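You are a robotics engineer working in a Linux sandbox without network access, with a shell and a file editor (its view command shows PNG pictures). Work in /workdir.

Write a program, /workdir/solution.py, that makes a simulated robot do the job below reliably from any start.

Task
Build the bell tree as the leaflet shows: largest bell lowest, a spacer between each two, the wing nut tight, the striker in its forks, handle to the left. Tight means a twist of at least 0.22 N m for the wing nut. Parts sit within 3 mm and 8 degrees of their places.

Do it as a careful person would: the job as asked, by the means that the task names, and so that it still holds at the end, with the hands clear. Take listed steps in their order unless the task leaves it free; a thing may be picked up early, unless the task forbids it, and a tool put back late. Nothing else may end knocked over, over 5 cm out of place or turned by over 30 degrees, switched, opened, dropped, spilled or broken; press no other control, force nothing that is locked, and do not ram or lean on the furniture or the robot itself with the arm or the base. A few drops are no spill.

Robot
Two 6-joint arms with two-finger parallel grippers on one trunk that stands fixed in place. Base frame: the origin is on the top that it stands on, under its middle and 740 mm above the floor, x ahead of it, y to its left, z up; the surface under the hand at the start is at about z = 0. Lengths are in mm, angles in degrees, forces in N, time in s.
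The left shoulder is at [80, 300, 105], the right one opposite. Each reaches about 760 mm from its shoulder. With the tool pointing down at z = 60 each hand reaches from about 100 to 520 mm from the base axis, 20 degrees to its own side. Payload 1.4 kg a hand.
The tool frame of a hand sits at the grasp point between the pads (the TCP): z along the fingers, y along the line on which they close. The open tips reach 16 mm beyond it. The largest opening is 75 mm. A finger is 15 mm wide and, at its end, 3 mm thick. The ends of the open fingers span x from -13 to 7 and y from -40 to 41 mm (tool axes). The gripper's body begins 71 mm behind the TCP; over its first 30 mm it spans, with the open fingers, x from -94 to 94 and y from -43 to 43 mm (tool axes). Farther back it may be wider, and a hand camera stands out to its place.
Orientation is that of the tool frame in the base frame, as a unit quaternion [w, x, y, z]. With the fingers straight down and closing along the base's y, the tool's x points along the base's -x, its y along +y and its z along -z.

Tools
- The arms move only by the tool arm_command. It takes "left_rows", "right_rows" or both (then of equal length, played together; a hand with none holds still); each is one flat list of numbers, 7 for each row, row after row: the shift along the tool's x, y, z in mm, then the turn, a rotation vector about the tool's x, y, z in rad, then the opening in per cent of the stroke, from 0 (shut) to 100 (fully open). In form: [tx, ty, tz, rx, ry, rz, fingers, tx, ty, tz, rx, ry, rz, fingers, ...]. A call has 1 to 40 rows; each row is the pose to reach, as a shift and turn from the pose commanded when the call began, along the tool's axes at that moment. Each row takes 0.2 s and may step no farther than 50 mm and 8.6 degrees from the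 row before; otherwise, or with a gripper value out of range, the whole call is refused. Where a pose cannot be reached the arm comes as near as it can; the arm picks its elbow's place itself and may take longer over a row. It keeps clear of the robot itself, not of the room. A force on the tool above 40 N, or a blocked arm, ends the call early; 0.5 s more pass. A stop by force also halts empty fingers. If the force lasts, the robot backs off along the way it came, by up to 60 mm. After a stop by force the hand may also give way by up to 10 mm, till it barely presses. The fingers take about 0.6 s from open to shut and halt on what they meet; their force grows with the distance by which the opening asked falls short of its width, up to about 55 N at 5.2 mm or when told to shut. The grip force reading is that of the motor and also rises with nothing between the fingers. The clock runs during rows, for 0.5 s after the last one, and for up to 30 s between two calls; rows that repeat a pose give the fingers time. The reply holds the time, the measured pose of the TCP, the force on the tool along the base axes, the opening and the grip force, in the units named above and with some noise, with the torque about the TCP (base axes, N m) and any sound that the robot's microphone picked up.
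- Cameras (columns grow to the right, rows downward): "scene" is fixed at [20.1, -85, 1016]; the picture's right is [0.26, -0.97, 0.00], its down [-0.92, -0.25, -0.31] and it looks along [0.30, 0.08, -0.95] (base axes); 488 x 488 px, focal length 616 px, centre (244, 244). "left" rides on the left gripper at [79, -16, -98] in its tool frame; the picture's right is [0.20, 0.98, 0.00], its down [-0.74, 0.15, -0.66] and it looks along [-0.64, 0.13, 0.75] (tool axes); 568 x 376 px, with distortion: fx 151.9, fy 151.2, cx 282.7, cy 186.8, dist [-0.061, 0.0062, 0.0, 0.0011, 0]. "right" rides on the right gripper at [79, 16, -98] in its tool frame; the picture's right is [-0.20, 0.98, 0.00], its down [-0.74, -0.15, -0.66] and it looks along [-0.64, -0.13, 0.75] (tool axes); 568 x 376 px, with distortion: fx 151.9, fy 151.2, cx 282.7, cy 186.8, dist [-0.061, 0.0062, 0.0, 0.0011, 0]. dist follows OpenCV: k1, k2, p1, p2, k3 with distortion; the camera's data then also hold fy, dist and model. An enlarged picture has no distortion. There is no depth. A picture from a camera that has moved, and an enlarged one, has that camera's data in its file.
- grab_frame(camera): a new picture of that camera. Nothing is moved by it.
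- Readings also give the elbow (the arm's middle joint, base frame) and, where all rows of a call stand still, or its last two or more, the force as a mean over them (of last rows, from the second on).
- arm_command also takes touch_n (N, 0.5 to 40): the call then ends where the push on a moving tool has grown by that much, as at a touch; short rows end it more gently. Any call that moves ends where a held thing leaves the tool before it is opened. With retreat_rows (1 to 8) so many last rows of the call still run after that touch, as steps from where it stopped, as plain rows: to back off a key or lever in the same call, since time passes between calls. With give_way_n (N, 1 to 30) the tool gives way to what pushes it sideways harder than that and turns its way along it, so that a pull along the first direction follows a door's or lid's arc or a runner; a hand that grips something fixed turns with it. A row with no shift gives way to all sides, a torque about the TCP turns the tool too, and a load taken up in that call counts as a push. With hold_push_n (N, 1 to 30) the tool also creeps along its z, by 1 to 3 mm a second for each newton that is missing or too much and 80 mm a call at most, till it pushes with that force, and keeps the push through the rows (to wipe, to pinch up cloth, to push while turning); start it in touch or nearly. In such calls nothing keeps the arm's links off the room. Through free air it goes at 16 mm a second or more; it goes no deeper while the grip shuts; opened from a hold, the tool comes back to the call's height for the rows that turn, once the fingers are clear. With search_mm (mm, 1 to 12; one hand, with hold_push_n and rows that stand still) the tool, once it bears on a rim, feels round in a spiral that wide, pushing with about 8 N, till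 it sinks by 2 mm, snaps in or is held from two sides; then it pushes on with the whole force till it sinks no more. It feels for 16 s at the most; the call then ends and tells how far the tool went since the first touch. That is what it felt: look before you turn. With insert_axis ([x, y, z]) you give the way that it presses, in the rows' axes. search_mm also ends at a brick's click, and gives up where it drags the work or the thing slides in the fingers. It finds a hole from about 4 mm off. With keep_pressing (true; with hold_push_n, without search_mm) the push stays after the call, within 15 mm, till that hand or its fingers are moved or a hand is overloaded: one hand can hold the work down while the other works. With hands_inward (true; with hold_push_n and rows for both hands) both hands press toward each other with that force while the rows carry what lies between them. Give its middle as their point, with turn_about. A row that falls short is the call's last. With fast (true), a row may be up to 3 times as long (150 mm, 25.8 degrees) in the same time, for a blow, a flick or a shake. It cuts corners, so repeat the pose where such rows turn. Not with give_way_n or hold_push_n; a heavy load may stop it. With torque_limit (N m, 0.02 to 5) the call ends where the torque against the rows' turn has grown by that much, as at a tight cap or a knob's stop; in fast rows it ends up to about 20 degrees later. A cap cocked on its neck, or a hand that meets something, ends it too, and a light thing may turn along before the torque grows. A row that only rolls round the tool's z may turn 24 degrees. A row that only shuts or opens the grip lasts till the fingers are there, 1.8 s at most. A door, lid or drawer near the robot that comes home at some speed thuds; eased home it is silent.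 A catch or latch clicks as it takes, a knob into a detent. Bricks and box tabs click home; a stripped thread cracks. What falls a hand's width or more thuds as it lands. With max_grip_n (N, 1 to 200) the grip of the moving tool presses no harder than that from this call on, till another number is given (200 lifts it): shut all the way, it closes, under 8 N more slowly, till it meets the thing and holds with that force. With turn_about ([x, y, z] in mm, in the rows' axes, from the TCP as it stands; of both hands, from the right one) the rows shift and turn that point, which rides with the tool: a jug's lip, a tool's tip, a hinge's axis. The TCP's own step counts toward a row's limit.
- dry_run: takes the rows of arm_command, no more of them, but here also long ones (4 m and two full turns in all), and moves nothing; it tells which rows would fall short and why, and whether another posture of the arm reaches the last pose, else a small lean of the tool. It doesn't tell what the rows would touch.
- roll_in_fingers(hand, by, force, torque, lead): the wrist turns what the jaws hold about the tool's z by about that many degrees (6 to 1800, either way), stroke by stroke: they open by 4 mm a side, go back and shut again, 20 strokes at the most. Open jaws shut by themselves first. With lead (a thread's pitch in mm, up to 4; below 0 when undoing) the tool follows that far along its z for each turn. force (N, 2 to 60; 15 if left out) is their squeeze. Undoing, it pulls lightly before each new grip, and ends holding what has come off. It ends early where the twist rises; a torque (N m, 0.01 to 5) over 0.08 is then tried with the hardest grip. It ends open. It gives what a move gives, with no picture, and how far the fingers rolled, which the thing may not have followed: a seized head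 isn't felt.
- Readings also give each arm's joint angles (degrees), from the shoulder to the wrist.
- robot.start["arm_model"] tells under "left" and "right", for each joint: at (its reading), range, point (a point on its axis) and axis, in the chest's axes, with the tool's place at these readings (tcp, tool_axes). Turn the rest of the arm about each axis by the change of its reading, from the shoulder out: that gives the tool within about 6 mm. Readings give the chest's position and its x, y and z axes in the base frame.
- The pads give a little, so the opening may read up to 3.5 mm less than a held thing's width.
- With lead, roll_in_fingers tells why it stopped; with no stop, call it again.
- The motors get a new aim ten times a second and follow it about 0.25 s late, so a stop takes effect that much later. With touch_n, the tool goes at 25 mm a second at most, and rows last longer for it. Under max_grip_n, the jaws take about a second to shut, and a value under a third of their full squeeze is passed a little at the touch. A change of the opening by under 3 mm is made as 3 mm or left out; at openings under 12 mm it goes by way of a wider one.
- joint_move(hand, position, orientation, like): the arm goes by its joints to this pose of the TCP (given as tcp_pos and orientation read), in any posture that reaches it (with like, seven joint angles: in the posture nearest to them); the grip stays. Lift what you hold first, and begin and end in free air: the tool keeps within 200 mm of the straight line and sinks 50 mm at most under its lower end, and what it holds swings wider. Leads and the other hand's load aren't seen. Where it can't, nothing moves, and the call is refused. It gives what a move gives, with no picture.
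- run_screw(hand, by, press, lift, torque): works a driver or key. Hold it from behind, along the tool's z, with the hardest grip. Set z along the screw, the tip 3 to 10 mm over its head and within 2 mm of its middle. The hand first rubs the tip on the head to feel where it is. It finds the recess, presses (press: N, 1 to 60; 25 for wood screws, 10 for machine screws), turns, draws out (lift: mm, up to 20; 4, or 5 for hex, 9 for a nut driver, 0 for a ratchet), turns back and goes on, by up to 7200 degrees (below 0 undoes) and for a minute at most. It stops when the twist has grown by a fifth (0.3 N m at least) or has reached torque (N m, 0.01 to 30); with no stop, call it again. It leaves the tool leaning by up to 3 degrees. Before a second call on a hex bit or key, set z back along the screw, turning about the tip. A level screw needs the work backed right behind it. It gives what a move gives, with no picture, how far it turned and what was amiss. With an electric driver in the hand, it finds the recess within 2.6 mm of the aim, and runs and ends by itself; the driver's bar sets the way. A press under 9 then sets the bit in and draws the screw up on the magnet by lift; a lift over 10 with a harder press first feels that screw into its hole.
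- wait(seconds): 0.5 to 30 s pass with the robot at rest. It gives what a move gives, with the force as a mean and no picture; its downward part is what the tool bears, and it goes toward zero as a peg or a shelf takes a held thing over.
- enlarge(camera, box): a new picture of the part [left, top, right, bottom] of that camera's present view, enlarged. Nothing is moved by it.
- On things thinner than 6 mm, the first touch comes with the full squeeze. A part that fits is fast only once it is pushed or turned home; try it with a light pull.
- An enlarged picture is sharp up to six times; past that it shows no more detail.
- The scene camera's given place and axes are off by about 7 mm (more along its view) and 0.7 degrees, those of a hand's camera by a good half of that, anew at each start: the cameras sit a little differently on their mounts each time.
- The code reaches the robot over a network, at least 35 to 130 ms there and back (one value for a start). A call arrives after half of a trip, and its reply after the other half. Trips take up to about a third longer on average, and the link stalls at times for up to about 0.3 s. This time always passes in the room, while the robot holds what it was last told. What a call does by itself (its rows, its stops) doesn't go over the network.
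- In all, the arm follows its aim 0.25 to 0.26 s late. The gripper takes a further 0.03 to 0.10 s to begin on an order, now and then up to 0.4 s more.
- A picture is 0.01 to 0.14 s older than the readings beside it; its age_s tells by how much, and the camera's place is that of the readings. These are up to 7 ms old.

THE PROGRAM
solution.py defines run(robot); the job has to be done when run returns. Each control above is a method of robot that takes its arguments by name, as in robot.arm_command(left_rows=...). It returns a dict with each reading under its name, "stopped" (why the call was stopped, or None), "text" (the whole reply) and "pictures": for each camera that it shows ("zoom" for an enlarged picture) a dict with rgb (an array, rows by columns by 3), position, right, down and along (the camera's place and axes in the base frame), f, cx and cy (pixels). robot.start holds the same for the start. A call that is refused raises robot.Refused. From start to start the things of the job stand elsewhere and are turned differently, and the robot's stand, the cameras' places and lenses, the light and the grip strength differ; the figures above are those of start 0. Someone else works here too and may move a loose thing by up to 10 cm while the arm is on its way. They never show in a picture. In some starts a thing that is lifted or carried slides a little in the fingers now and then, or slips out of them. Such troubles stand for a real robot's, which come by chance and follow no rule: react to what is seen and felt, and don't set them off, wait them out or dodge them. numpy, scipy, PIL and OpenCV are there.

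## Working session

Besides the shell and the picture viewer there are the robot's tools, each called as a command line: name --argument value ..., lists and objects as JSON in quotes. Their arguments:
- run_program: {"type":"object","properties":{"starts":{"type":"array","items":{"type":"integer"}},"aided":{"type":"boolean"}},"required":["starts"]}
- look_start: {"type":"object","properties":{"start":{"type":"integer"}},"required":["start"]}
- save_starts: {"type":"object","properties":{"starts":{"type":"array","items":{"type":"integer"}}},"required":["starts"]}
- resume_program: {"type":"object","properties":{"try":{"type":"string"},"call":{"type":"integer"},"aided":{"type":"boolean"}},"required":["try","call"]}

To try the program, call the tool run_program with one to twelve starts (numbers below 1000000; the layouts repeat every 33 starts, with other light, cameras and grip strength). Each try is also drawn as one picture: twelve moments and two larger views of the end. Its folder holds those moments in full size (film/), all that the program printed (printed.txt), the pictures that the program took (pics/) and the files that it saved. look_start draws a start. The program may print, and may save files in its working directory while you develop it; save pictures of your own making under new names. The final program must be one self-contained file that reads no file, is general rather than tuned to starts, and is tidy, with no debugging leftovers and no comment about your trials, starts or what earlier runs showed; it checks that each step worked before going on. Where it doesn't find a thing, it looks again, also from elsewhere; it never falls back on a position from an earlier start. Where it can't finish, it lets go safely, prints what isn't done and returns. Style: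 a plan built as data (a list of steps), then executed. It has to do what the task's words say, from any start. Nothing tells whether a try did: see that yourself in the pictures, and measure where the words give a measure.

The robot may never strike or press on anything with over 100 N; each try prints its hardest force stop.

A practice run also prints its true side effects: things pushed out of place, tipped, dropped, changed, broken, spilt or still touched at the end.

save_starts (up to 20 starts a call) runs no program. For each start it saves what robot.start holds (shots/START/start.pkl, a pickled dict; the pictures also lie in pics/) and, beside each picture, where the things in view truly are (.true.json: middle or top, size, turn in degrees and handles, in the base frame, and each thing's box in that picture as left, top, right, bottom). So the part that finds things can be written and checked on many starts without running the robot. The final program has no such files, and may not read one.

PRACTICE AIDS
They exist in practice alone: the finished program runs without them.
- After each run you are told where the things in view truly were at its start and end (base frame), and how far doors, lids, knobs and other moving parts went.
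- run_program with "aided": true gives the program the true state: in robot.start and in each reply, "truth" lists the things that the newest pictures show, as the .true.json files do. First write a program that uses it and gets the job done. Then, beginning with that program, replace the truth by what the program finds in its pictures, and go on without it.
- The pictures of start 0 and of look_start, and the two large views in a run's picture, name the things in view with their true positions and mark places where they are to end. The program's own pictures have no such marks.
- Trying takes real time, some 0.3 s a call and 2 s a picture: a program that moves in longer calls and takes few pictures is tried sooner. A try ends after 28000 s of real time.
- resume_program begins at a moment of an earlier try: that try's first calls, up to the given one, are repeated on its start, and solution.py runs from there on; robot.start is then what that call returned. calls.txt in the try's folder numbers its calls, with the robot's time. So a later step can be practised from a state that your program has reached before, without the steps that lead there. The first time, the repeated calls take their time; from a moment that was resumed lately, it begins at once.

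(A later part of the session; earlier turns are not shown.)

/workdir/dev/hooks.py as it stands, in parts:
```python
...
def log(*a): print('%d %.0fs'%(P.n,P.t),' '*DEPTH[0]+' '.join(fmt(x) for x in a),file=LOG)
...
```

```bash
cd /workdir; cat > dev/sum.sh <<'P'
#!/bin/bash
# sum.sh RUN: steps and troubles
for d in /workdir/runs/$1_start*; do echo "== $(basename $d)"; grep -E "STEP (find the parts|put the 96|start|turn|lay|take)|TROUBLE|STOP|TEXT|GAVE|> put_down|> sweep|> recover|wobble|END|missing \[\[" $d/log.txt | cut -c1-${2:-130} | awk '{k=$0; sub(/^[0-9]+ [0-9]+s +/,"",k); sub(/ [0-9.]+\/[0-9]+.*/,"",k); if(k==p){n++}else{if(n)print "   (x" n+1 ")"; n=0; print}; p=k}' | grep -v "> recover"; done
P
chmod +x dev/sum.sh; dev/sum.sh 040
```

```text
== 040_start33
46 82s STEP find the parts
69 112s STEP put the 96 mm bell on the rod
112 166s wobble -> None  
   (x3)
304 407s TEXT right hand would fall short: row 1 (row 1: the arm would meet the robot's body; short by 3
   (x2)
443 553s TEXT right hand would fall short: row 1 (row 1: the arm would meet the robot's body; short by 4
   (x2)
574 697s wobble -> None  
582 701s TEXT right hand would fall short: row 1 (row 1: the arm would meet the robot's body; short by 3
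   (x2)
585 701s TEXT left hand would fall short: row 1 (row 1: the arm would meet the robot's body; short by 17
586 701s TEXT right hand would fall short: row 1 (row 1: the arm would meet the robot's body; short by 3
588 701s TEXT left hand would fall short: row 1 (row 1: joint 4 at its end (1 is at the shoulder); short
592 715s  TEXT left hand out of reach, approached as far as the arm can: row 11 (row 11: the arm would me
594 716s  TEXT left hand out of reach, approached as far as the arm can: row 1 (row 1: the arm would meet
   (x12)
626 744s  STOP stopped in row 3 (left hand): the arm was blocked (arm near the robot's body); the command
626 744s  TEXT left hand out of reach, approached as far as the arm can: row 3 (row 3: the arm would meet
626 744s TROUBLE in take the left hand was stopped 1.00/57 0.95/59
629 746s  TEXT left hand out of reach, approached as far as the arm can: row 1 (row 1: the arm would meet
632 749s > put_down left
635 754s  TEXT left hand out of reach, approached as far as the arm can: row 1 (row 1: the arm would meet
679 810s wobble -> None  
721 857s STEP start the wing nut on the thread
789 955s SURVEY 14 missing [[nut 0]] stand <[367.8   7.1   0. ] y-159 t0>
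805 975s TEXT right hand would fall short: row 1 (row 1: the arm would meet the other arm; short by 47.0
806 975s TEXT right hand would fall short: row 1 (row 1: the arm would meet the other arm; short by 18.0
841 1022s TEXT left hand would fall short: row 1 (row 1: the arm would meet the robot's body; short by 96
847 1022s TEXT left hand would fall short: row 1 (row 1: the arm would meet the robot's body; short by 12
848 1022s TEXT left hand would fall short: row 1 (row 1: the arm would meet the robot's body; short by 77
856 1033s TEXT left hand would fall short: row 1 (row 1: the arm would meet the robot's body; short by 11
875 1053s  STOP stopped in row 1 (left hand): the force on the tool passed its limit at 40 N (the readings
875 1053s TROUBLE in take the fingers missed the nut 0.72/97 0.76/114
884 1060s TEXT right hand would fall short: row 1 (row 1: the arm would meet the other arm; short by 27.0
886 1060s TEXT right hand would fall short: row 1 (row 1: the arm would meet the other arm; short by 47.0
888 1060s TEXT left hand would fall short: row 1 (row 1: the arm would meet the robot's body; short by 26
889 1060s TEXT left hand would fall short: row 1 (row 1: the arm would meet the robot's body; short by 4.
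904 1080s TEXT right hand would fall short: row 1 (row 1: the arm would meet the other arm; short by 38.0
905 1080s TEXT right hand would fall short: row 1 (row 1: the arm would meet the other arm; short by 18.0
906 1080s TEXT right hand would fall short: row 1 (row 1: the arm would meet the other arm; short by 75.0
907 1080s TEXT right hand would fall short: row 1 (row 1: the arm would meet the other arm; short by 48.0
910 1080s TEXT left hand would fall short: row 1 (row 1: the arm would meet the robot's body; short by 10
914 1086s  TEXT left hand out of reach, approached as far as the arm can: row 14 (row 14: the arm would me
928 1104s TEXT right hand would fall short: row 1 (row 1: the arm would meet the other arm; short by 39.0
930 1104s TEXT right hand would fall short: row 1 (row 1: the arm would meet the other arm; short by 63.0
931 1104s TEXT right hand would fall short: row 1 (row 1: the arm would meet the other arm; short by 32.0
982 1177s TEXT left hand would fall short: row 1 (row 1: the arm would meet the robot's body; short by 20
983 1177s TEXT left hand would fall short: row 1 (row 1: the arm would meet the robot's body; short by 18
990 1189s TEXT left hand would fall short: row 1 (row 1: the arm would meet the robot's body; short by 62
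992 1189s TEXT right hand would fall short: row 1 (row 1: the arm would meet the other arm; short by 86.0
993 1189s TEXT right hand would fall short: row 1 (row 1: the arm would meet the other arm; short by 65.0
994 1189s TEXT right hand would fall short: row 1 (row 1: the arm would meet the other arm; short by 106.
995 1189s TEXT right hand would fall short: row 1 (row 1: the arm would meet the other arm; short by 112.
998 1189s TEXT left hand would fall short: row 1 (row 1: the arm would meet the robot's body; short by 92
999 1189s TEXT left hand would fall short: row 1 (row 1: the arm would meet the robot's body; short by 19
1000 1189s TEXT left hand would fall short: row 1 (row 1: the arm would meet the robot's body; short by 14
1002 1195s  TEXT left hand out of reach, approached as far as the arm can: row 17 (row 17: the arm would me
1005 1198s  TEXT left hand out of reach, approached as far as the arm can: row 1 (row 1: the arm would meet
   (x3)
1020 1213s TEXT right hand would fall short: row 1 (row 1: the arm would meet the other arm; short by 46.0
1021 1213s TEXT right hand would fall short: row 1 (row 1: the arm would meet the other arm; short by 18.0
1022 1213s TEXT right hand would fall short: row 1 (row 1: the arm would meet the other arm; short by 69.0
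1023 1213s TEXT right hand would fall short: row 1 (row 1: the arm would meet the other arm; short by 44.0
1026 1213s TEXT left hand would fall short: row 1 (row 1: the arm would meet the robot's body; short by 53
1028 1213s TEXT left hand would fall short: row 1 (row 1: the arm would meet the robot's body; short by 22
1029 1213s TEXT left hand would fall short: row 1 (row 1: the arm would meet the robot's body; short by 19
1038 1224s TEXT right hand would fall short: row 1 (row 1: the arm would meet the other arm; short by 126.
1039 1224s TEXT right hand would fall short: row 1 (row 1: the arm would meet the other arm; short by 135.
1040 1224s TEXT right hand would fall short: row 1 (row 1: the arm would meet the other arm; short by 155.
1041 1224s TEXT right hand would fall short: row 1 (row 1: the arm would meet the other arm; short by 178.
1043 1224s > sweep nut<[174.4 205.7   6.5] y-7 t86>
1043 1224s TROUBLE in sweep no hand can get at the nut 
1050 1231s TEXT right hand would fall short: row 1 (row 1: the arm would meet the other arm; short by 126.
1051 1231s TEXT right hand would fall short: row 1 (row 1: the arm would meet the other arm; short by 135.
1052 1231s TEXT right hand would fall short: row 1 (row 1: the arm would meet the other arm; short by 155.
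1053 1231s TEXT right hand would fall short: row 1 (row 1: the arm would meet the other arm; short by 178.
1055 1231s > sweep nut<[174.4 205.7   6.5] y-7 t86>
1055 1231s TROUBLE in sweep no hand can get at the nut 
1062 1236s TEXT right hand would fall short: row 1 (row 1: the arm would meet the other arm; short by 126.
1063 1236s TEXT right hand would fall short: row 1 (row 1: the arm would meet the other arm; short by 135.
1064 1236s TEXT right hand would fall short: row 1 (row 1: the arm would meet the other arm; short by 155.
1065 1236s TEXT right hand would fall short: row 1 (row 1: the arm would meet the other arm; short by 178.
1067 1236s > sweep nut<[174.4 205.7   6.5] y-7 t86>
1067 1236s TROUBLE in sweep no hand can get at the nut 
1074 1242s TEXT right hand would fall short: row 1 (row 1: the arm would meet the other arm; short by 126.
1075 1242s TEXT right hand would fall short: row 1 (row 1: the arm would meet the other arm; short by 135.
1076 1242s TEXT right hand would fall short: row 1 (row 1: the arm would meet the other arm; short by 155.
1077 1242s TEXT right hand would fall short: row 1 (row 1: the arm would meet the other arm; short by 178.
1079 1242s > sweep nut<[174.4 205.7   6.5] y-7 t86>
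1079 1242s TROUBLE in sweep no hand can get at the nut 
1083 1247s GAVE UP no hand can get at the nut
1084 1249s END cpu 230
== 040_start34
47 82s STEP find the parts
67 103s STEP put the 96 mm bell on the rod
101 157s wobble -> None  
113 167s TEXT right hand would fall short: row 1 (row 1: the arm would meet the other arm; short by 241.
114 167s TEXT right hand would fall short: row 1 (row 1: the arm would meet the other arm; short by 210.
192 261s TROUBLE in enter the spacer does not go on the rod 
267 350s wobble -> None  
277 359s TEXT right hand would fall short: row 1 (row 1: the arm would meet the other arm; short by 247.
278 359s TEXT right hand would fall short: row 1 (row 1: the arm would meet the other arm; short by 208.
528 655s wobble -> None  
682 831s > put_down left
754 924s STEP start the wing nut on the thread
805 988s STEP turn the wing nut tight
836 1029s TROUBLE in follow_nut the nut is not seen on the rod 
877 1089s TROUBLE in follow_nut the nut is not seen on the rod 
896 1124s STOP stopped in row 34 (right hand): the torque grew by the amount asked; the commanded pose is
949 1190s TROUBLE in follow_nut the nut is not seen on the rod 
971 1209s TROUBLE in follow_nut the nut is not seen on the rod 
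993 1229s TROUBLE in follow_nut the nut is not seen on the rod 
1015 1249s TROUBLE in follow_nut the nut is not seen on the rod 
1020 1260s GAVE UP the nut is not seen on the rod
1021 1265s END cpu 233
== 040_start35
39 75s STEP find the parts
57 91s STEP put the 96 mm bell on the rod
96 147s TEXT left hand would fall short: row 1 (row 1: the arm would meet the robot's body; short by 4.
141 206s wobble -> None  
   (x2)
237 342s  TEXT left hand out of reach, approached as far as the arm can: row 25 (row 25: the arm would me
242 358s   TEXT left hand out of reach, approached as far as the arm can: row 2 (row 2: the arm would meet
244 359s   TEXT left hand out of reach, approached as far as the arm can: row 1 (row 1: the arm would meet
   (x7)
273 386s   TEXT left hand out of reach, approached as far as the arm can: row 4 (row 4: the arm would meet
304 420s  wobble -> None  
316 428s  TEXT right hand would fall short: row 1 (row 1: the arm would meet the other arm; short by 138.
317 428s  TEXT right hand would fall short: row 1 (row 1: the arm would meet the other arm; short by 115.
327 447s   TEXT left hand out of reach, approached as far as the arm can: row 2 (row 2: the arm would meet
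329 449s   TEXT left hand out of reach, approached as far as the arm can: row 1 (row 1: the arm would meet
   (x6)
337 455s  TROUBLE in take the left hand does not get to the spacer 1.00/78 1.00/78
345 462s  TEXT right hand would fall short: row 1 (row 1: the arm would meet the other arm; short by 65.0
346 462s  TEXT right hand would fall short: row 1 (row 1: the arm would meet the other arm; short by 80.0
382 510s  wobble -> None  
425 556s  TEXT right hand would fall short: row 1 (row 1: the arm would meet the other arm; short by 159.
426 556s  TEXT right hand would fall short: row 1 (row 1: the arm would meet the other arm; short by 133.
454 601s  wobble -> None  
   (x2)
642 814s  STEP start the wing nut on the thread
653 830s  > put_down left
701 891s  STEP turn the wing nut tight
724 937s  STOP stopped in row 27 (left hand): the torque grew by the amount asked; the commanded pose is 
1579 2179s  STEP lay the striker in its forks
1599 2201s  > put_down left
1645 2256s  STEP take the hands away
1646 2261s  END cpu 226
== 040_start36
52 83s STEP find the parts
72 104s STEP put the 96 mm bell on the rod
94 140s wobble -> None  
107 148s TEXT right hand would fall short: row 1 (row 1: the arm would meet the robot's body; short by 4
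121 172s  STOP stopped in row 5 (right hand): the held thing left the tool; the commanded pose is now the
121 172s TROUBLE in take the right hand was stopped 1.00/78 1.00/81
130 180s TEXT right hand would fall short: row 1 (row 1: the arm would meet the robot's body; short by 1
   (x4)
216 291s wobble -> None  
   (x4)
448 573s  TEXT right hand out of reach, approached as far as the arm can: row 2 (row 2: the arm would mee
450 574s  TEXT right hand out of reach, approached as far as the arm can: row 1 (row 1: the arm would mee
   (x6)
460 582s  TEXT right hand out of reach, approached as far as the arm can: row 2 (row 2: the arm would mee
466 589s  TEXT right hand would fall short: row 1 (row 1: the arm would meet the robot's body; short by 3
   (x12)
478 589s  TEXT right hand would fall short: row 1 (row 1: the arm would meet the robot's body; short by 5
479 589s  TEXT right hand would fall short: row 1 (row 1: the arm would meet the robot's body; short by 3
   (x3)
483 589s  TEXT right hand would fall short: row 1 (row 1: the arm would meet the robot's body; short by 4
485 589s  TEXT right hand would fall short: row 1 (row 1: the arm would meet the robot's body; short by 3
487 589s  TEXT right hand would fall short: row 1 (row 1: the arm would meet the robot's body; short by 1
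488 589s  TEXT right hand would fall short: row 1 (row 1: the arm would meet the robot's body; short by 2
505 610s   TEXT right hand out of reach, approached as far as the arm can: row 3 (row 3: the arm would mee
507 611s  > put_down right
510 614s   TEXT right hand out of reach, approached as far as the arm can: row 1 (row 1: the arm would mee
514 620s   > put_down right
640 765s   wobble -> None  
651 774s   TEXT right hand would fall short: row 1 (row 1: the arm would meet the robot's body; short by 5
652 774s   TEXT right hand would fall short: row 1 (row 1: the arm would meet the robot's body; short by 3
694 831s   wobble -> None  
735 876s   STEP start the wing nut on the thread
788 940s   STEP turn the wing nut tight
927 1226s   STOP stopped in row 15 (right hand): the torque grew by the amount asked; the commanded pose is
1325 1801s   STEP lay the striker in its forks
1365 1853s   STEP take the hands away
1366 1858s   END cpu 202
== 040_start38
37 66s STEP find the parts
59 98s STEP put the 96 mm bell on the rod
80 130s  STOP stopped in row 7 (right hand): the held thing left the tool; the commanded pose is now the
80 130s  TEXT heard: thud
80 130s TROUBLE in enter the right arm was stopped on its way 
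339 425s TROUBLE in enter the spacer does not go on the rod 
487 588s wobble -> None  
544 646s > sweep 64 mm bell<[ 768.  -312.3   -0.9] y-0 t0>
549 655s > sweep 64 mm bell<[ 769.4 -312.7    3.6] y0 t1>
579 692s  STOP stopped in row 5 (right hand): the held thing left the tool; the commanded pose is now the
579 692s TROUBLE in take the right hand was stopped 0.94/195 0.82/173
605 720s  STOP stopped in row 5 (right hand): the held thing left the tool; the commanded pose is now the
605 720s TROUBLE in take the right hand was stopped 0.93/194 0.84/178
705 828s wobble -> None  
756 880s STEP start the wing nut on the thread
852 979s STEP turn the wing nut tight
876 1022s STOP stopped in row 4 (right hand): the torque grew by the amount asked; the commanded pose is 
< truncated lines 208-247 >
...hort: row 1 (row 1: the arm would meet the robot's body; short by 9
522 663s TEXT right hand would fall short: row 1 (row 1: the arm would meet the robot's body; short by 5
523 663s TEXT right hand would fall short: row 1 (row 1: the arm would meet the robot's body; short by 1
524 663s TEXT right hand would fall short: row 1 (row 1: the arm would meet the robot's body; short by 8
529 674s  TEXT right hand out of reach, approached as far as the arm can: row 1 (row 1: the arm would mee
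633 783s STEP start the wing nut on the thread
692 876s STEP turn the wing nut tight
789 1085s STOP stopped in row 40 (left hand): the torque grew by the amount asked; the commanded pose is 
1311 1834s STEP lay the striker in its forks
1321 1850s TEXT left hand would fall short: row 1 (row 1: the arm would meet the other arm; short by 38.0 
1322 1850s TEXT left hand would fall short: row 1 (row 1: the arm would meet the other arm; short by 24.0 
1347 1894s TEXT left hand would fall short: row 1 (row 1: the arm would meet the other arm; short by 61.0 
1348 1894s TEXT left hand would fall short: row 1 (row 1: the arm would meet the other arm; short by 26.0 
1359 1916s TEXT left hand would fall short: row 1 (row 1: the arm would meet the other arm; short by 63.0 
1360 1916s TEXT left hand would fall short: row 1 (row 1: the arm would meet the other arm; short by 69.0 
1377 1946s TEXT left hand would fall short: row 1 (row 1: the arm would meet the other arm; short by 37.0 
1378 1946s TEXT left hand would fall short: row 1 (row 1: the arm would meet the other arm; short by 59.0 
1388 1966s TEXT left hand would fall short: row 1 (row 1: the arm would meet the other arm; short by 21.0 
1389 1966s TEXT left hand would fall short: row 1 (row 1: the arm would meet the other arm; short by 62.0 
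1399 1987s TEXT left hand would fall short: row 1 (row 1: the arm would meet the other arm; short by 181.0
1400 1987s TEXT left hand would fall short: row 1 (row 1: the arm would meet the other arm; short by 168.0
1410 2008s TEXT left hand would fall short: row 1 (row 1: the arm would meet the other arm; short by 161.0
1411 2008s TEXT left hand would fall short: row 1 (row 1: the arm would meet the other arm; short by 148.0
1422 2030s TEXT left hand would fall short: row 1 (row 1: the arm would meet the other arm; short by 118.0
1423 2030s TEXT left hand would fall short: row 1 (row 1: the arm would meet the other arm; short by 110.0
1435 2052s TEXT left hand would fall short: row 1 (row 1: the arm would meet the other arm; short by 91.0 
1436 2052s TEXT left hand would fall short: row 1 (row 1: the arm would meet the other arm; short by 95.0 
1451 2080s TEXT left hand would fall short: row 1 (row 1: the arm would meet the other arm; short by 60.0 
1452 2080s TEXT left hand would fall short: row 1 (row 1: the arm would meet the other arm; short by 83.0 
1463 2103s TEXT left hand would fall short: row 1 (row 1: the arm would meet the other arm; short by 261.0
1464 2103s TEXT left hand would fall short: row 1 (row 1: the arm would meet the other arm; short by 253.0
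1474 2124s TEXT left hand would fall short: row 1 (row 1: the arm would meet the other arm; short by 99.0 
1475 2124s TEXT left hand would fall short: row 1 (row 1: the arm would meet the other arm; short by 89.0 
1492 2153s TEXT left hand would fall short: row 1 (row 1: the arm would meet the other arm; short by 174.0
1493 2153s TEXT left hand would fall short: row 1 (row 1: the arm would meet the other arm; short by 163.0
1505 2175s TEXT left hand would fall short: row 1 (row 1: the arm would meet the other arm; short by 112.0
1506 2175s TEXT left hand would fall short: row 1 (row 1: the arm would meet the other arm; short by 110.0
1516 2197s TEXT left hand would fall short: row 1 (row 1: the arm would meet the other arm; short by 68.0 
1517 2197s TEXT left hand would fall short: row 1 (row 1: the arm would meet the other arm; short by 47.0 
1528 2219s TEXT left hand would fall short: row 1 (row 1: the arm would meet the other arm; short by 200.0
1529 2219s TEXT left hand would fall short: row 1 (row 1: the arm would meet the other arm; short by 185.0
1539 2240s TEXT left hand would fall short: row 1 (row 1: the arm would meet the other arm; short by 160.0
1540 2240s TEXT left hand would fall short: row 1 (row 1: the arm would meet the other arm; short by 140.0
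1550 2261s TEXT left hand would fall short: row 1 (row 1: the arm would meet the other arm; short by 181.0
1551 2261s TEXT left hand would fall short: row 1 (row 1: the arm would meet the other arm; short by 165.0
1561 2282s TEXT left hand would fall short: row 1 (row 1: the arm would meet the other arm; short by 47.0 
1562 2282s TEXT left hand would fall short: row 1 (row 1: the arm would meet the other arm; short by 44.0 
1586 2327s TEXT left hand would fall short: row 1 (row 1: the arm would meet the other arm; short by 131.0
1587 2327s TEXT left hand would fall short: row 1 (row 1: the arm would meet the other arm; short by 117.0
1597 2348s TEXT left hand would fall short: row 1 (row 1: the arm would meet the other arm; short by 80.0 
1598 2348s TEXT left hand would fall short: row 1 (row 1: the arm would meet the other arm; short by 137.0
1609 2370s TEXT left hand would fall short: row 1 (row 1: the arm would meet the other arm; short by 72.0 
1610 2370s TEXT left hand would fall short: row 1 (row 1: the arm would meet the other arm; short by 50.0 
1619 2390s TEXT left hand would fall short: row 1 (row 1: the arm would meet the other arm; short by 34.0 
1620 2390s TEXT left hand would fall short: row 1 (row 1: the arm would meet the other arm; short by 26.0 
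1637 2416s TEXT left hand would fall short: row 1 (row 1: the arm would meet the other arm; short by 28.0 
1638 2416s TEXT left hand would fall short: row 1 (row 1: the arm would meet the other arm; short by 33.0 
1649 2438s TEXT left hand would fall short: row 1 (row 1: the arm would meet the other arm; short by 133.0
1650 2438s TEXT left hand would fall short: row 1 (row 1: the arm would meet the other arm; short by 154.0
1659 2457s TEXT left hand would fall short: row 1 (row 1: the arm would meet the other arm; short by 30.0 
1660 2457s TEXT left hand would fall short: row 1 (row 1: the arm would meet the other arm; short by 43.0 
1670 2478s TEXT left hand would fall short: row 1 (row 1: the arm would meet the other arm; short by 6.0 m
1671 2478s TEXT left hand would fall short: row 1 (row 1: the arm would meet the other arm; short by 17.0 
1682 2500s TEXT left hand would fall short: row 1 (row 1: the arm would meet the other arm; short by 108.0
1683 2500s TEXT left hand would fall short: row 1 (row 1: the arm would meet the other arm; short by 117.0
1702 2534s TEXT left hand would fall short: row 1 (row 1: the arm would meet the other arm; short by 75.0 
1703 2534s TEXT left hand would fall short: row 1 (row 1: the arm would meet the other arm; short by 91.0 
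1717 2561s TEXT left hand would fall short: row 1 (row 1: the arm would meet the other arm; short by 85.0 
1718 2561s TEXT left hand would fall short: row 1 (row 1: the arm would meet the other arm; short by 118.0
1729 2582s TEXT left hand would fall short: row 1 (row 1: the arm would meet the other arm; short by 215.0
1730 2582s TEXT left hand would fall short: row 1 (row 1: the arm would meet the other arm; short by 220.0
1740 2603s TEXT left hand would fall short: row 1 (row 1: the arm would meet the other arm; short by 130.0
1741 2603s TEXT left hand would fall short: row 1 (row 1: the arm would meet the other arm; short by 116.0
1750 2623s TEXT left hand would fall short: row 1 (row 1: the arm would meet the other arm; short by 68.0 
1751 2623s TEXT left hand would fall short: row 1 (row 1: the arm would meet the other arm; short by 85.0 
1769 2654s TEXT left hand would fall short: row 1 (row 1: the arm would meet the other arm; short by 109.0
1770 2654s TEXT left hand would fall short: row 1 (row 1: the arm would meet the other arm; short by 182.0
1780 2675s TEXT left hand would fall short: row 1 (row 1: the arm would meet the other arm; short by 50.0 
1781 2675s TEXT left hand would fall short: row 1 (row 1: the arm would meet the other arm; short by 20.0 
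1792 2698s TEXT left hand would fall short: row 1 (row 1: the arm would meet the other arm; short by 65.0 
1793 2698s TEXT left hand would fall short: row 1 (row 1: the arm would meet the other arm; short by 56.0 
1804 2720s TEXT left hand would fall short: row 1 (row 1: the arm would meet the other arm; short by 189.0
1805 2720s TEXT left hand would fall short: row 1 (row 1: the arm would meet the other arm; short by 175.0
1823 2752s TEXT left hand would fall short: row 1 (row 1: the arm would meet the other arm; short by 18.0 
1835 2774s TEXT left hand would fall short: row 1 (row 1: the arm would meet the other arm; short by 139.0
1836 2774s TEXT left hand would fall short: row 1 (row 1: the arm would meet the other arm; short by 156.0
1851 2800s TEXT left hand would fall short: row 1 (row 1: the arm would meet the other arm; short by 95.0 
1852 2800s TEXT left hand would fall short: row 1 (row 1: the arm would meet the other arm; short by 113.0
1862 2821s TEXT left hand would fall short: row 1 (row 1: the arm would meet the other arm; short by 49.0 
1863 2821s TEXT left hand would fall short: row 1 (row 1: the arm would meet the other arm; short by 20.0 
1874 2843s TEXT left hand would fall short: row 1 (row 1: the arm would meet the other arm; short by 71.0 
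1875 2843s TEXT left hand would fall short: row 1 (row 1: the arm would meet the other arm; short by 69.0 
1885 2864s TEXT left hand would fall short: row 1 (row 1: the arm would meet the other arm; short by 90.0 
1886 2864s TEXT left hand would fall short: row 1 (row 1: the arm would meet the other arm; short by 107.0
1896 2885s TEXT left hand would fall short: row 1 (row 1: the arm would meet the other arm; short by 38.0 
1897 2885s TEXT left hand would fall short: row 1 (row 1: the arm would meet the other arm; short by 34.0 
1907 2905s TEXT left hand would fall short: row 1 (row 1: the arm would meet the other arm; short by 171.0
1908 2905s TEXT left hand would fall short: row 1 (row 1: the arm would meet the other arm; short by 157.0
1918 2926s TEXT left hand would fall short: row 1 (row 1: the arm would meet the other arm; short by 152.0
1919 2926s TEXT left hand would fall short: row 1 (row 1: the arm would meet the other arm; short by 131.0
1927 2946s TEXT left hand would fall short: row 1 (row 1: the arm would meet the other arm; short by 95.0 
1928 2946s TEXT left hand would fall short: row 1 (row 1: the arm would meet the other arm; short by 72.0 
1939 2968s TEXT left hand would fall short: row 1 (row 1: the arm would meet the other arm; short by 64.0 
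1940 2968s TEXT left hand would fall short: row 1 (row 1: the arm would meet the other arm; short by 92.0 
   (x2)
1959 3001s TEXT left hand would fall short: row 1 (row 1: the arm would meet the other arm; short by 44.0 
1969 3024s TEXT left hand would fall short: row 1 (row 1: the arm would meet the other arm; short by 66.0 
1970 3024s TEXT left hand would fall short: row 1 (row 1: the arm would meet the other arm; short by 57.0 
1984 3050s TEXT left hand would fall short: row 1 (row 1: the arm would meet the other arm; short by 200.0
1985 3050s TEXT left hand would fall short: row 1 (row 1: the arm would meet the other arm; short by 186.0
1995 3071s TEXT left hand would fall short: row 1 (row 1: the arm would meet the other arm; short by 124.0
1996 3071s TEXT left hand would fall short: row 1 (row 1: the arm would meet the other arm; short by 111.0
2006 3092s TEXT left hand would fall short: row 1 (row 1: the arm would meet the other arm; short by 93.0 
2007 3092s TEXT left hand would fall short: row 1 (row 1: the arm would meet the other arm; short by 87.0 
2017 3114s TEXT left hand would fall short: row 1 (row 1: the arm would meet the other arm; short by 149.0
2018 3114s TEXT left hand would fall short: row 1 (row 1: the arm would meet the other arm; short by 134.0
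2029 3136s TEXT left hand would fall short: row 1 (row 1: the arm would meet the other arm; short by 42.0 
2030 3136s TEXT left hand would fall short: row 1 (row 1: the arm would meet the other arm; short by 19.0 
2039 3155s TEXT left hand would fall short: row 1 (row 1: the arm would meet the other arm; short by 43.0 
2040 3155s TEXT left hand would fall short: row 1 (row 1: the arm would meet the other arm; short by 21.0 
2051 3176s TEXT left hand would fall short: row 1 (row 1: the arm would meet the other arm; short by 92.0 
2052 3176s TEXT left hand would fall short: row 1 (row 1: the arm would meet the other arm; short by 119.0
2061 3196s TEXT left hand would fall short: row 1 (row 1: the arm would meet the other arm; short by 123.0
2062 3196s TEXT left hand would fall short: row 1 (row 1: the arm would meet the other arm; short by 110.0
2072 3217s TEXT left hand would fall short: row 1 (row 1: the arm would meet the other arm; short by 68.0 
2073 3217s TEXT left hand would fall short: row 1 (row 1: the arm would meet the other arm; short by 47.0 
2084 3238s TEXT left hand would fall short: row 1 (row 1: the arm would meet the other arm; short by 7.0 m
2127 3293s STEP take the hands away
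2128 3301s END cpu 399
== 040_start46
38 73s STEP find the parts
58 93s STEP put the 96 mm bell on the rod
170 235s wobble -> None  
   (x4)
511 646s  TEXT left hand out of reach, approached as far as the arm can: row 2 (row 2: the arm would meet
513 647s  TEXT left hand out of reach, approached as far as the arm can: row 1 (row 1: the arm would meet
   (x6)
531 662s > put_down left
577 726s wobble -> None  
   (x2)
628 784s STEP start the wing nut on the thread
695 862s STEP turn the wing nut tight
845 1163s STOP stopped in row 40 (left hand): the torque grew by the amount asked; the commanded pose is 
1224 1692s STEP lay the striker in its forks
1235 1710s TEXT right hand would fall short: row 1 (row 1: the arm would meet the other arm; short by 196.
1236 1710s TEXT right hand would fall short: row 1 (row 1: the arm would meet the other arm; short by 171.
1245 1731s TEXT right hand would fall short: row 1 (row 1: the arm would meet the other arm; short by 255.
1246 1731s TEXT right hand would fall short: row 1 (row 1: the arm would meet the other arm; short by 213.
1261 1760s TEXT right hand would fall short: row 1 (row 1: joint 6 at its end (1 is at the shoulder); shor
   (x2)
1270 1779s TEXT right hand would fall short: row 1 (row 1: the arm would meet the other arm; short by 127.
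1271 1779s TEXT right hand would fall short: row 1 (row 1: the arm would meet the other arm; short by 95.0
1334 1872s TEXT left hand would fall short: row 1 (row 1: the arm would meet the other arm; short by 132.0
1335 1872s TEXT left hand would fall short: row 1 (row 1: the arm would meet the other arm; short by 78.0 
1379 1926s STEP take the hands away
1380 1932s END cpu 239
```

```bash
cd /workdir && wc -l src/*.py && cat dev/build.sh dev/res.sh dev/sum.sh && cat dev/hooks.py
```

```text
   113 src/a_geom.py
    52 src/b_kin.py
   131 src/c_shapes.py
   224 src/d_vision.py
   258 src/e_arm.py
   133 src/f_plan.py
   110 src/g_things.py
   164 src/h_find.py
   412 src/i_bench.py
   243 src/j_ways.py
   385 src/k_job.py
    46 src/z_run.py
  2271 total
#!/bin/bash
# build.sh [final]: concatenate the sources into solution.py
cd /workdir
python3 - "$1" <<'P'
import glob,sys,re
s='\n\n\n'.join(open(f).read().strip('\n') for f in sorted(glob.glob('src/*.py')))+'\n'
if sys.argv[1]!='final':
    s=s.replace('= Job(robot)','= new_job(robot)')
    s+='\n\n# ==== development hooks\nimport sys, time, pickle, os\nnp.set_printoptions(precision=1, suppress=True, linewidth=200)\n'+open('dev/hooks.py').read().replace("exec(open('/workdir/dev/watch.py').read())",open('dev/watch.py').read())
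if sys.argv[1]=='x': s+=open('dev/extra.py').read()
open('solution.py','w').write(s); compile(s,'solution.py','exec'); print(s.count('\n'),'lines')
P
#!/bin/bash
# res.sh RUN_startK CALL
printf '/workdir/runs/%s/snap%04d.pkl' $1 $2 > /workdir/dev/resume.txt; ls $(cat /workdir/dev/resume.txt)
#!/bin/bash
# sum.sh RUN: steps and troubles
for d in /workdir/runs/$1_start*; do echo "== $(basename $d)"; grep -E "STEP (find the parts|put the 96|start|turn|lay|take)|TROUBLE|STOP|TEXT|GAVE|> put_down|> sweep|> recover|wobble|END|missing \[\[" $d/log.txt | cut -c1-${2:-130} | awk '{k=$0; sub(/^[0-9]+ [0-9]+s +/,"",k); sub(/ [0-9.]+\/[0-9]+.*/,"",k); if(k==p){n++}else{if(n)print "   (x" n+1 ")"; n=0; print}; p=k}' | grep -v "> recover"; done
class Proxy:
    def __init__(s,r): s._r=r; s.n=0; s.t=0; s.start=r.start; s.Refused=r.Refused; s.truth={}
    def __getattr__(s,name):
        f=getattr(s._r,name)
        def g(**k):
            out=f(**k); s.n+=1; s.t=out.get('t',s.t) or s.t
            if out.get('stopped'): log('STOP',out['stopped'][:110])
            for l in out['text'].split('\n'):
                if any(w in l.lower() for w in ('sound','thud','crack','click','short','could not','cannot')) and not l.startswith('stopped'): log('TEXT',l[:330])
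            if out.get('truth'): s.truth=out['truth']
            return out
        return g
P=None; NPIC=[0]; DEPTH=[0]
LOG=open('log.txt','w',buffering=1)
def log(*a): print('%d %.0fs'%(P.n,P.t),' '*DEPTH[0]+' '.join(fmt(x) for x in a),file=LOG)
def fmt(x):
    if isinstance(x,Pose): return '<%s y%.0f t%.0f>'%(x.p,x.yaw,x.tilt)
    if isinstance(x,Part): return '%s%s'%(x,fmt(x.pose))
    if isinstance(x,Arm): return x.hand
    if isinstance(x,Fit): return 'fit%s %.2f/%d'%(fmt(x.pose),x.support,x.count)
    if isinstance(x,float): return '%.2f'%x
    if isinstance(x,(list,tuple)): return '['+' '.join(fmt(y) for y in x[:4])+('..' if len(x)>4 else '')+']'
    if isinstance(x,View): return 'view'
    return str(x)[:90]
def draw(view,pieces,pose,im=None):
    if im is None:
        im=view.rgb[:,:,::-1].copy(); im[view.hidden>0]=im[view.hidden>0]*0.8+[50,0,50]; im=im.clip(0,255).astype(np.uint8).copy()
    for piece,_,u,n in trace(view,pieces,pose):
        off,st=edge_offsets(view,piece.edge,u,n,2)
        for a,o,t in zip(u,off,st): cv2.circle(im,tuple(int(round(v)) for v in a),1,(0,255,0) if t>.03 and abs(o)<1.2 else (0,0,255),-1)
    return im
FITS=[]
_fit_outline=fit_outline
def fit_outline(views,pieces,*a,**k):
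    f=_fit_outline(views,pieces,*a,**k)
    if not hasattr(views[0],'coarse'): FITS.append((views,pieces,f))
    return f
_shrunk=View.shrunk
def shrunk(s,f):
    v=_shrunk(s,f); v.coarse=True; return v
View.shrunk=shrunk
def flush(tag):
    by={}
    for views,pieces,f in FITS:
        for v in views:
            v=getattr(v,'parent',v); key=(id(v),pieces[0].edge,len(pieces[0].points)//50)
            if key not in by or f.support*min(f.count,25)+.5*(len(pieces)-len(by[key][1]))>=by[key][2].support*min(by[key][2].count,25)-.3: by[key]=(v,pieces,f)
    ims={}
    for (i,_,_),(v,pieces,f) in by.items():
        first=i not in ims; ims[i]=draw(v,pieces,f.pose,ims.get(i)); cv2.putText(ims[i],'%.2f/%d'%(f.support,f.count),(5,370-(0 if first else 16)),0,.5,(0,0,255))
    for im in ims.values(): NPIC[0]+=1; cv2.imwrite('d%04d_%03d_%s.jpg'%(P.n,NPIC[0],tag),im)
    out=['%.2f/%d'%(f.support,f.count) for v,p,f in by.values()]; FITS.clear(); return ' '.join(out)
def watch(owner,name,enter=False,args=True):
    f=getattr(owner,name,None) if owner else globals().get(name)
    if f is None: return
    def g(*a,**k):
        t=time.process_time(); shown=[x for x in a[1 if owner else 0:] if not isinstance(x,Bench)] if args else []
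        if enter: log('>',name,*shown)
        DEPTH[0]+=1
        try: r=f(*a,**k)
        except Trouble as e: DEPTH[0]-=1; log('TROUBLE in',name,e,flush(name)); raise
        DEPTH[0]-=1; dt=time.process_time()-t
        if not enter or r is not None or FITS: log(name,*([] if enter else shown),'->',r,flush(name),'cpu %.0f'%dt if dt>2 else '')
        return r
    if owner: setattr(owner,name,g)
    else: globals()[name]=g
exec(open('/workdir/dev/watch.py').read())
_run=run
def run(robot):
    global P
    P=Proxy(robot); t=time.process_time()
    try: _run(P)
    except SystemExit: pass
    finally: log('END cpu %.0f'%(time.process_time()-t))
```

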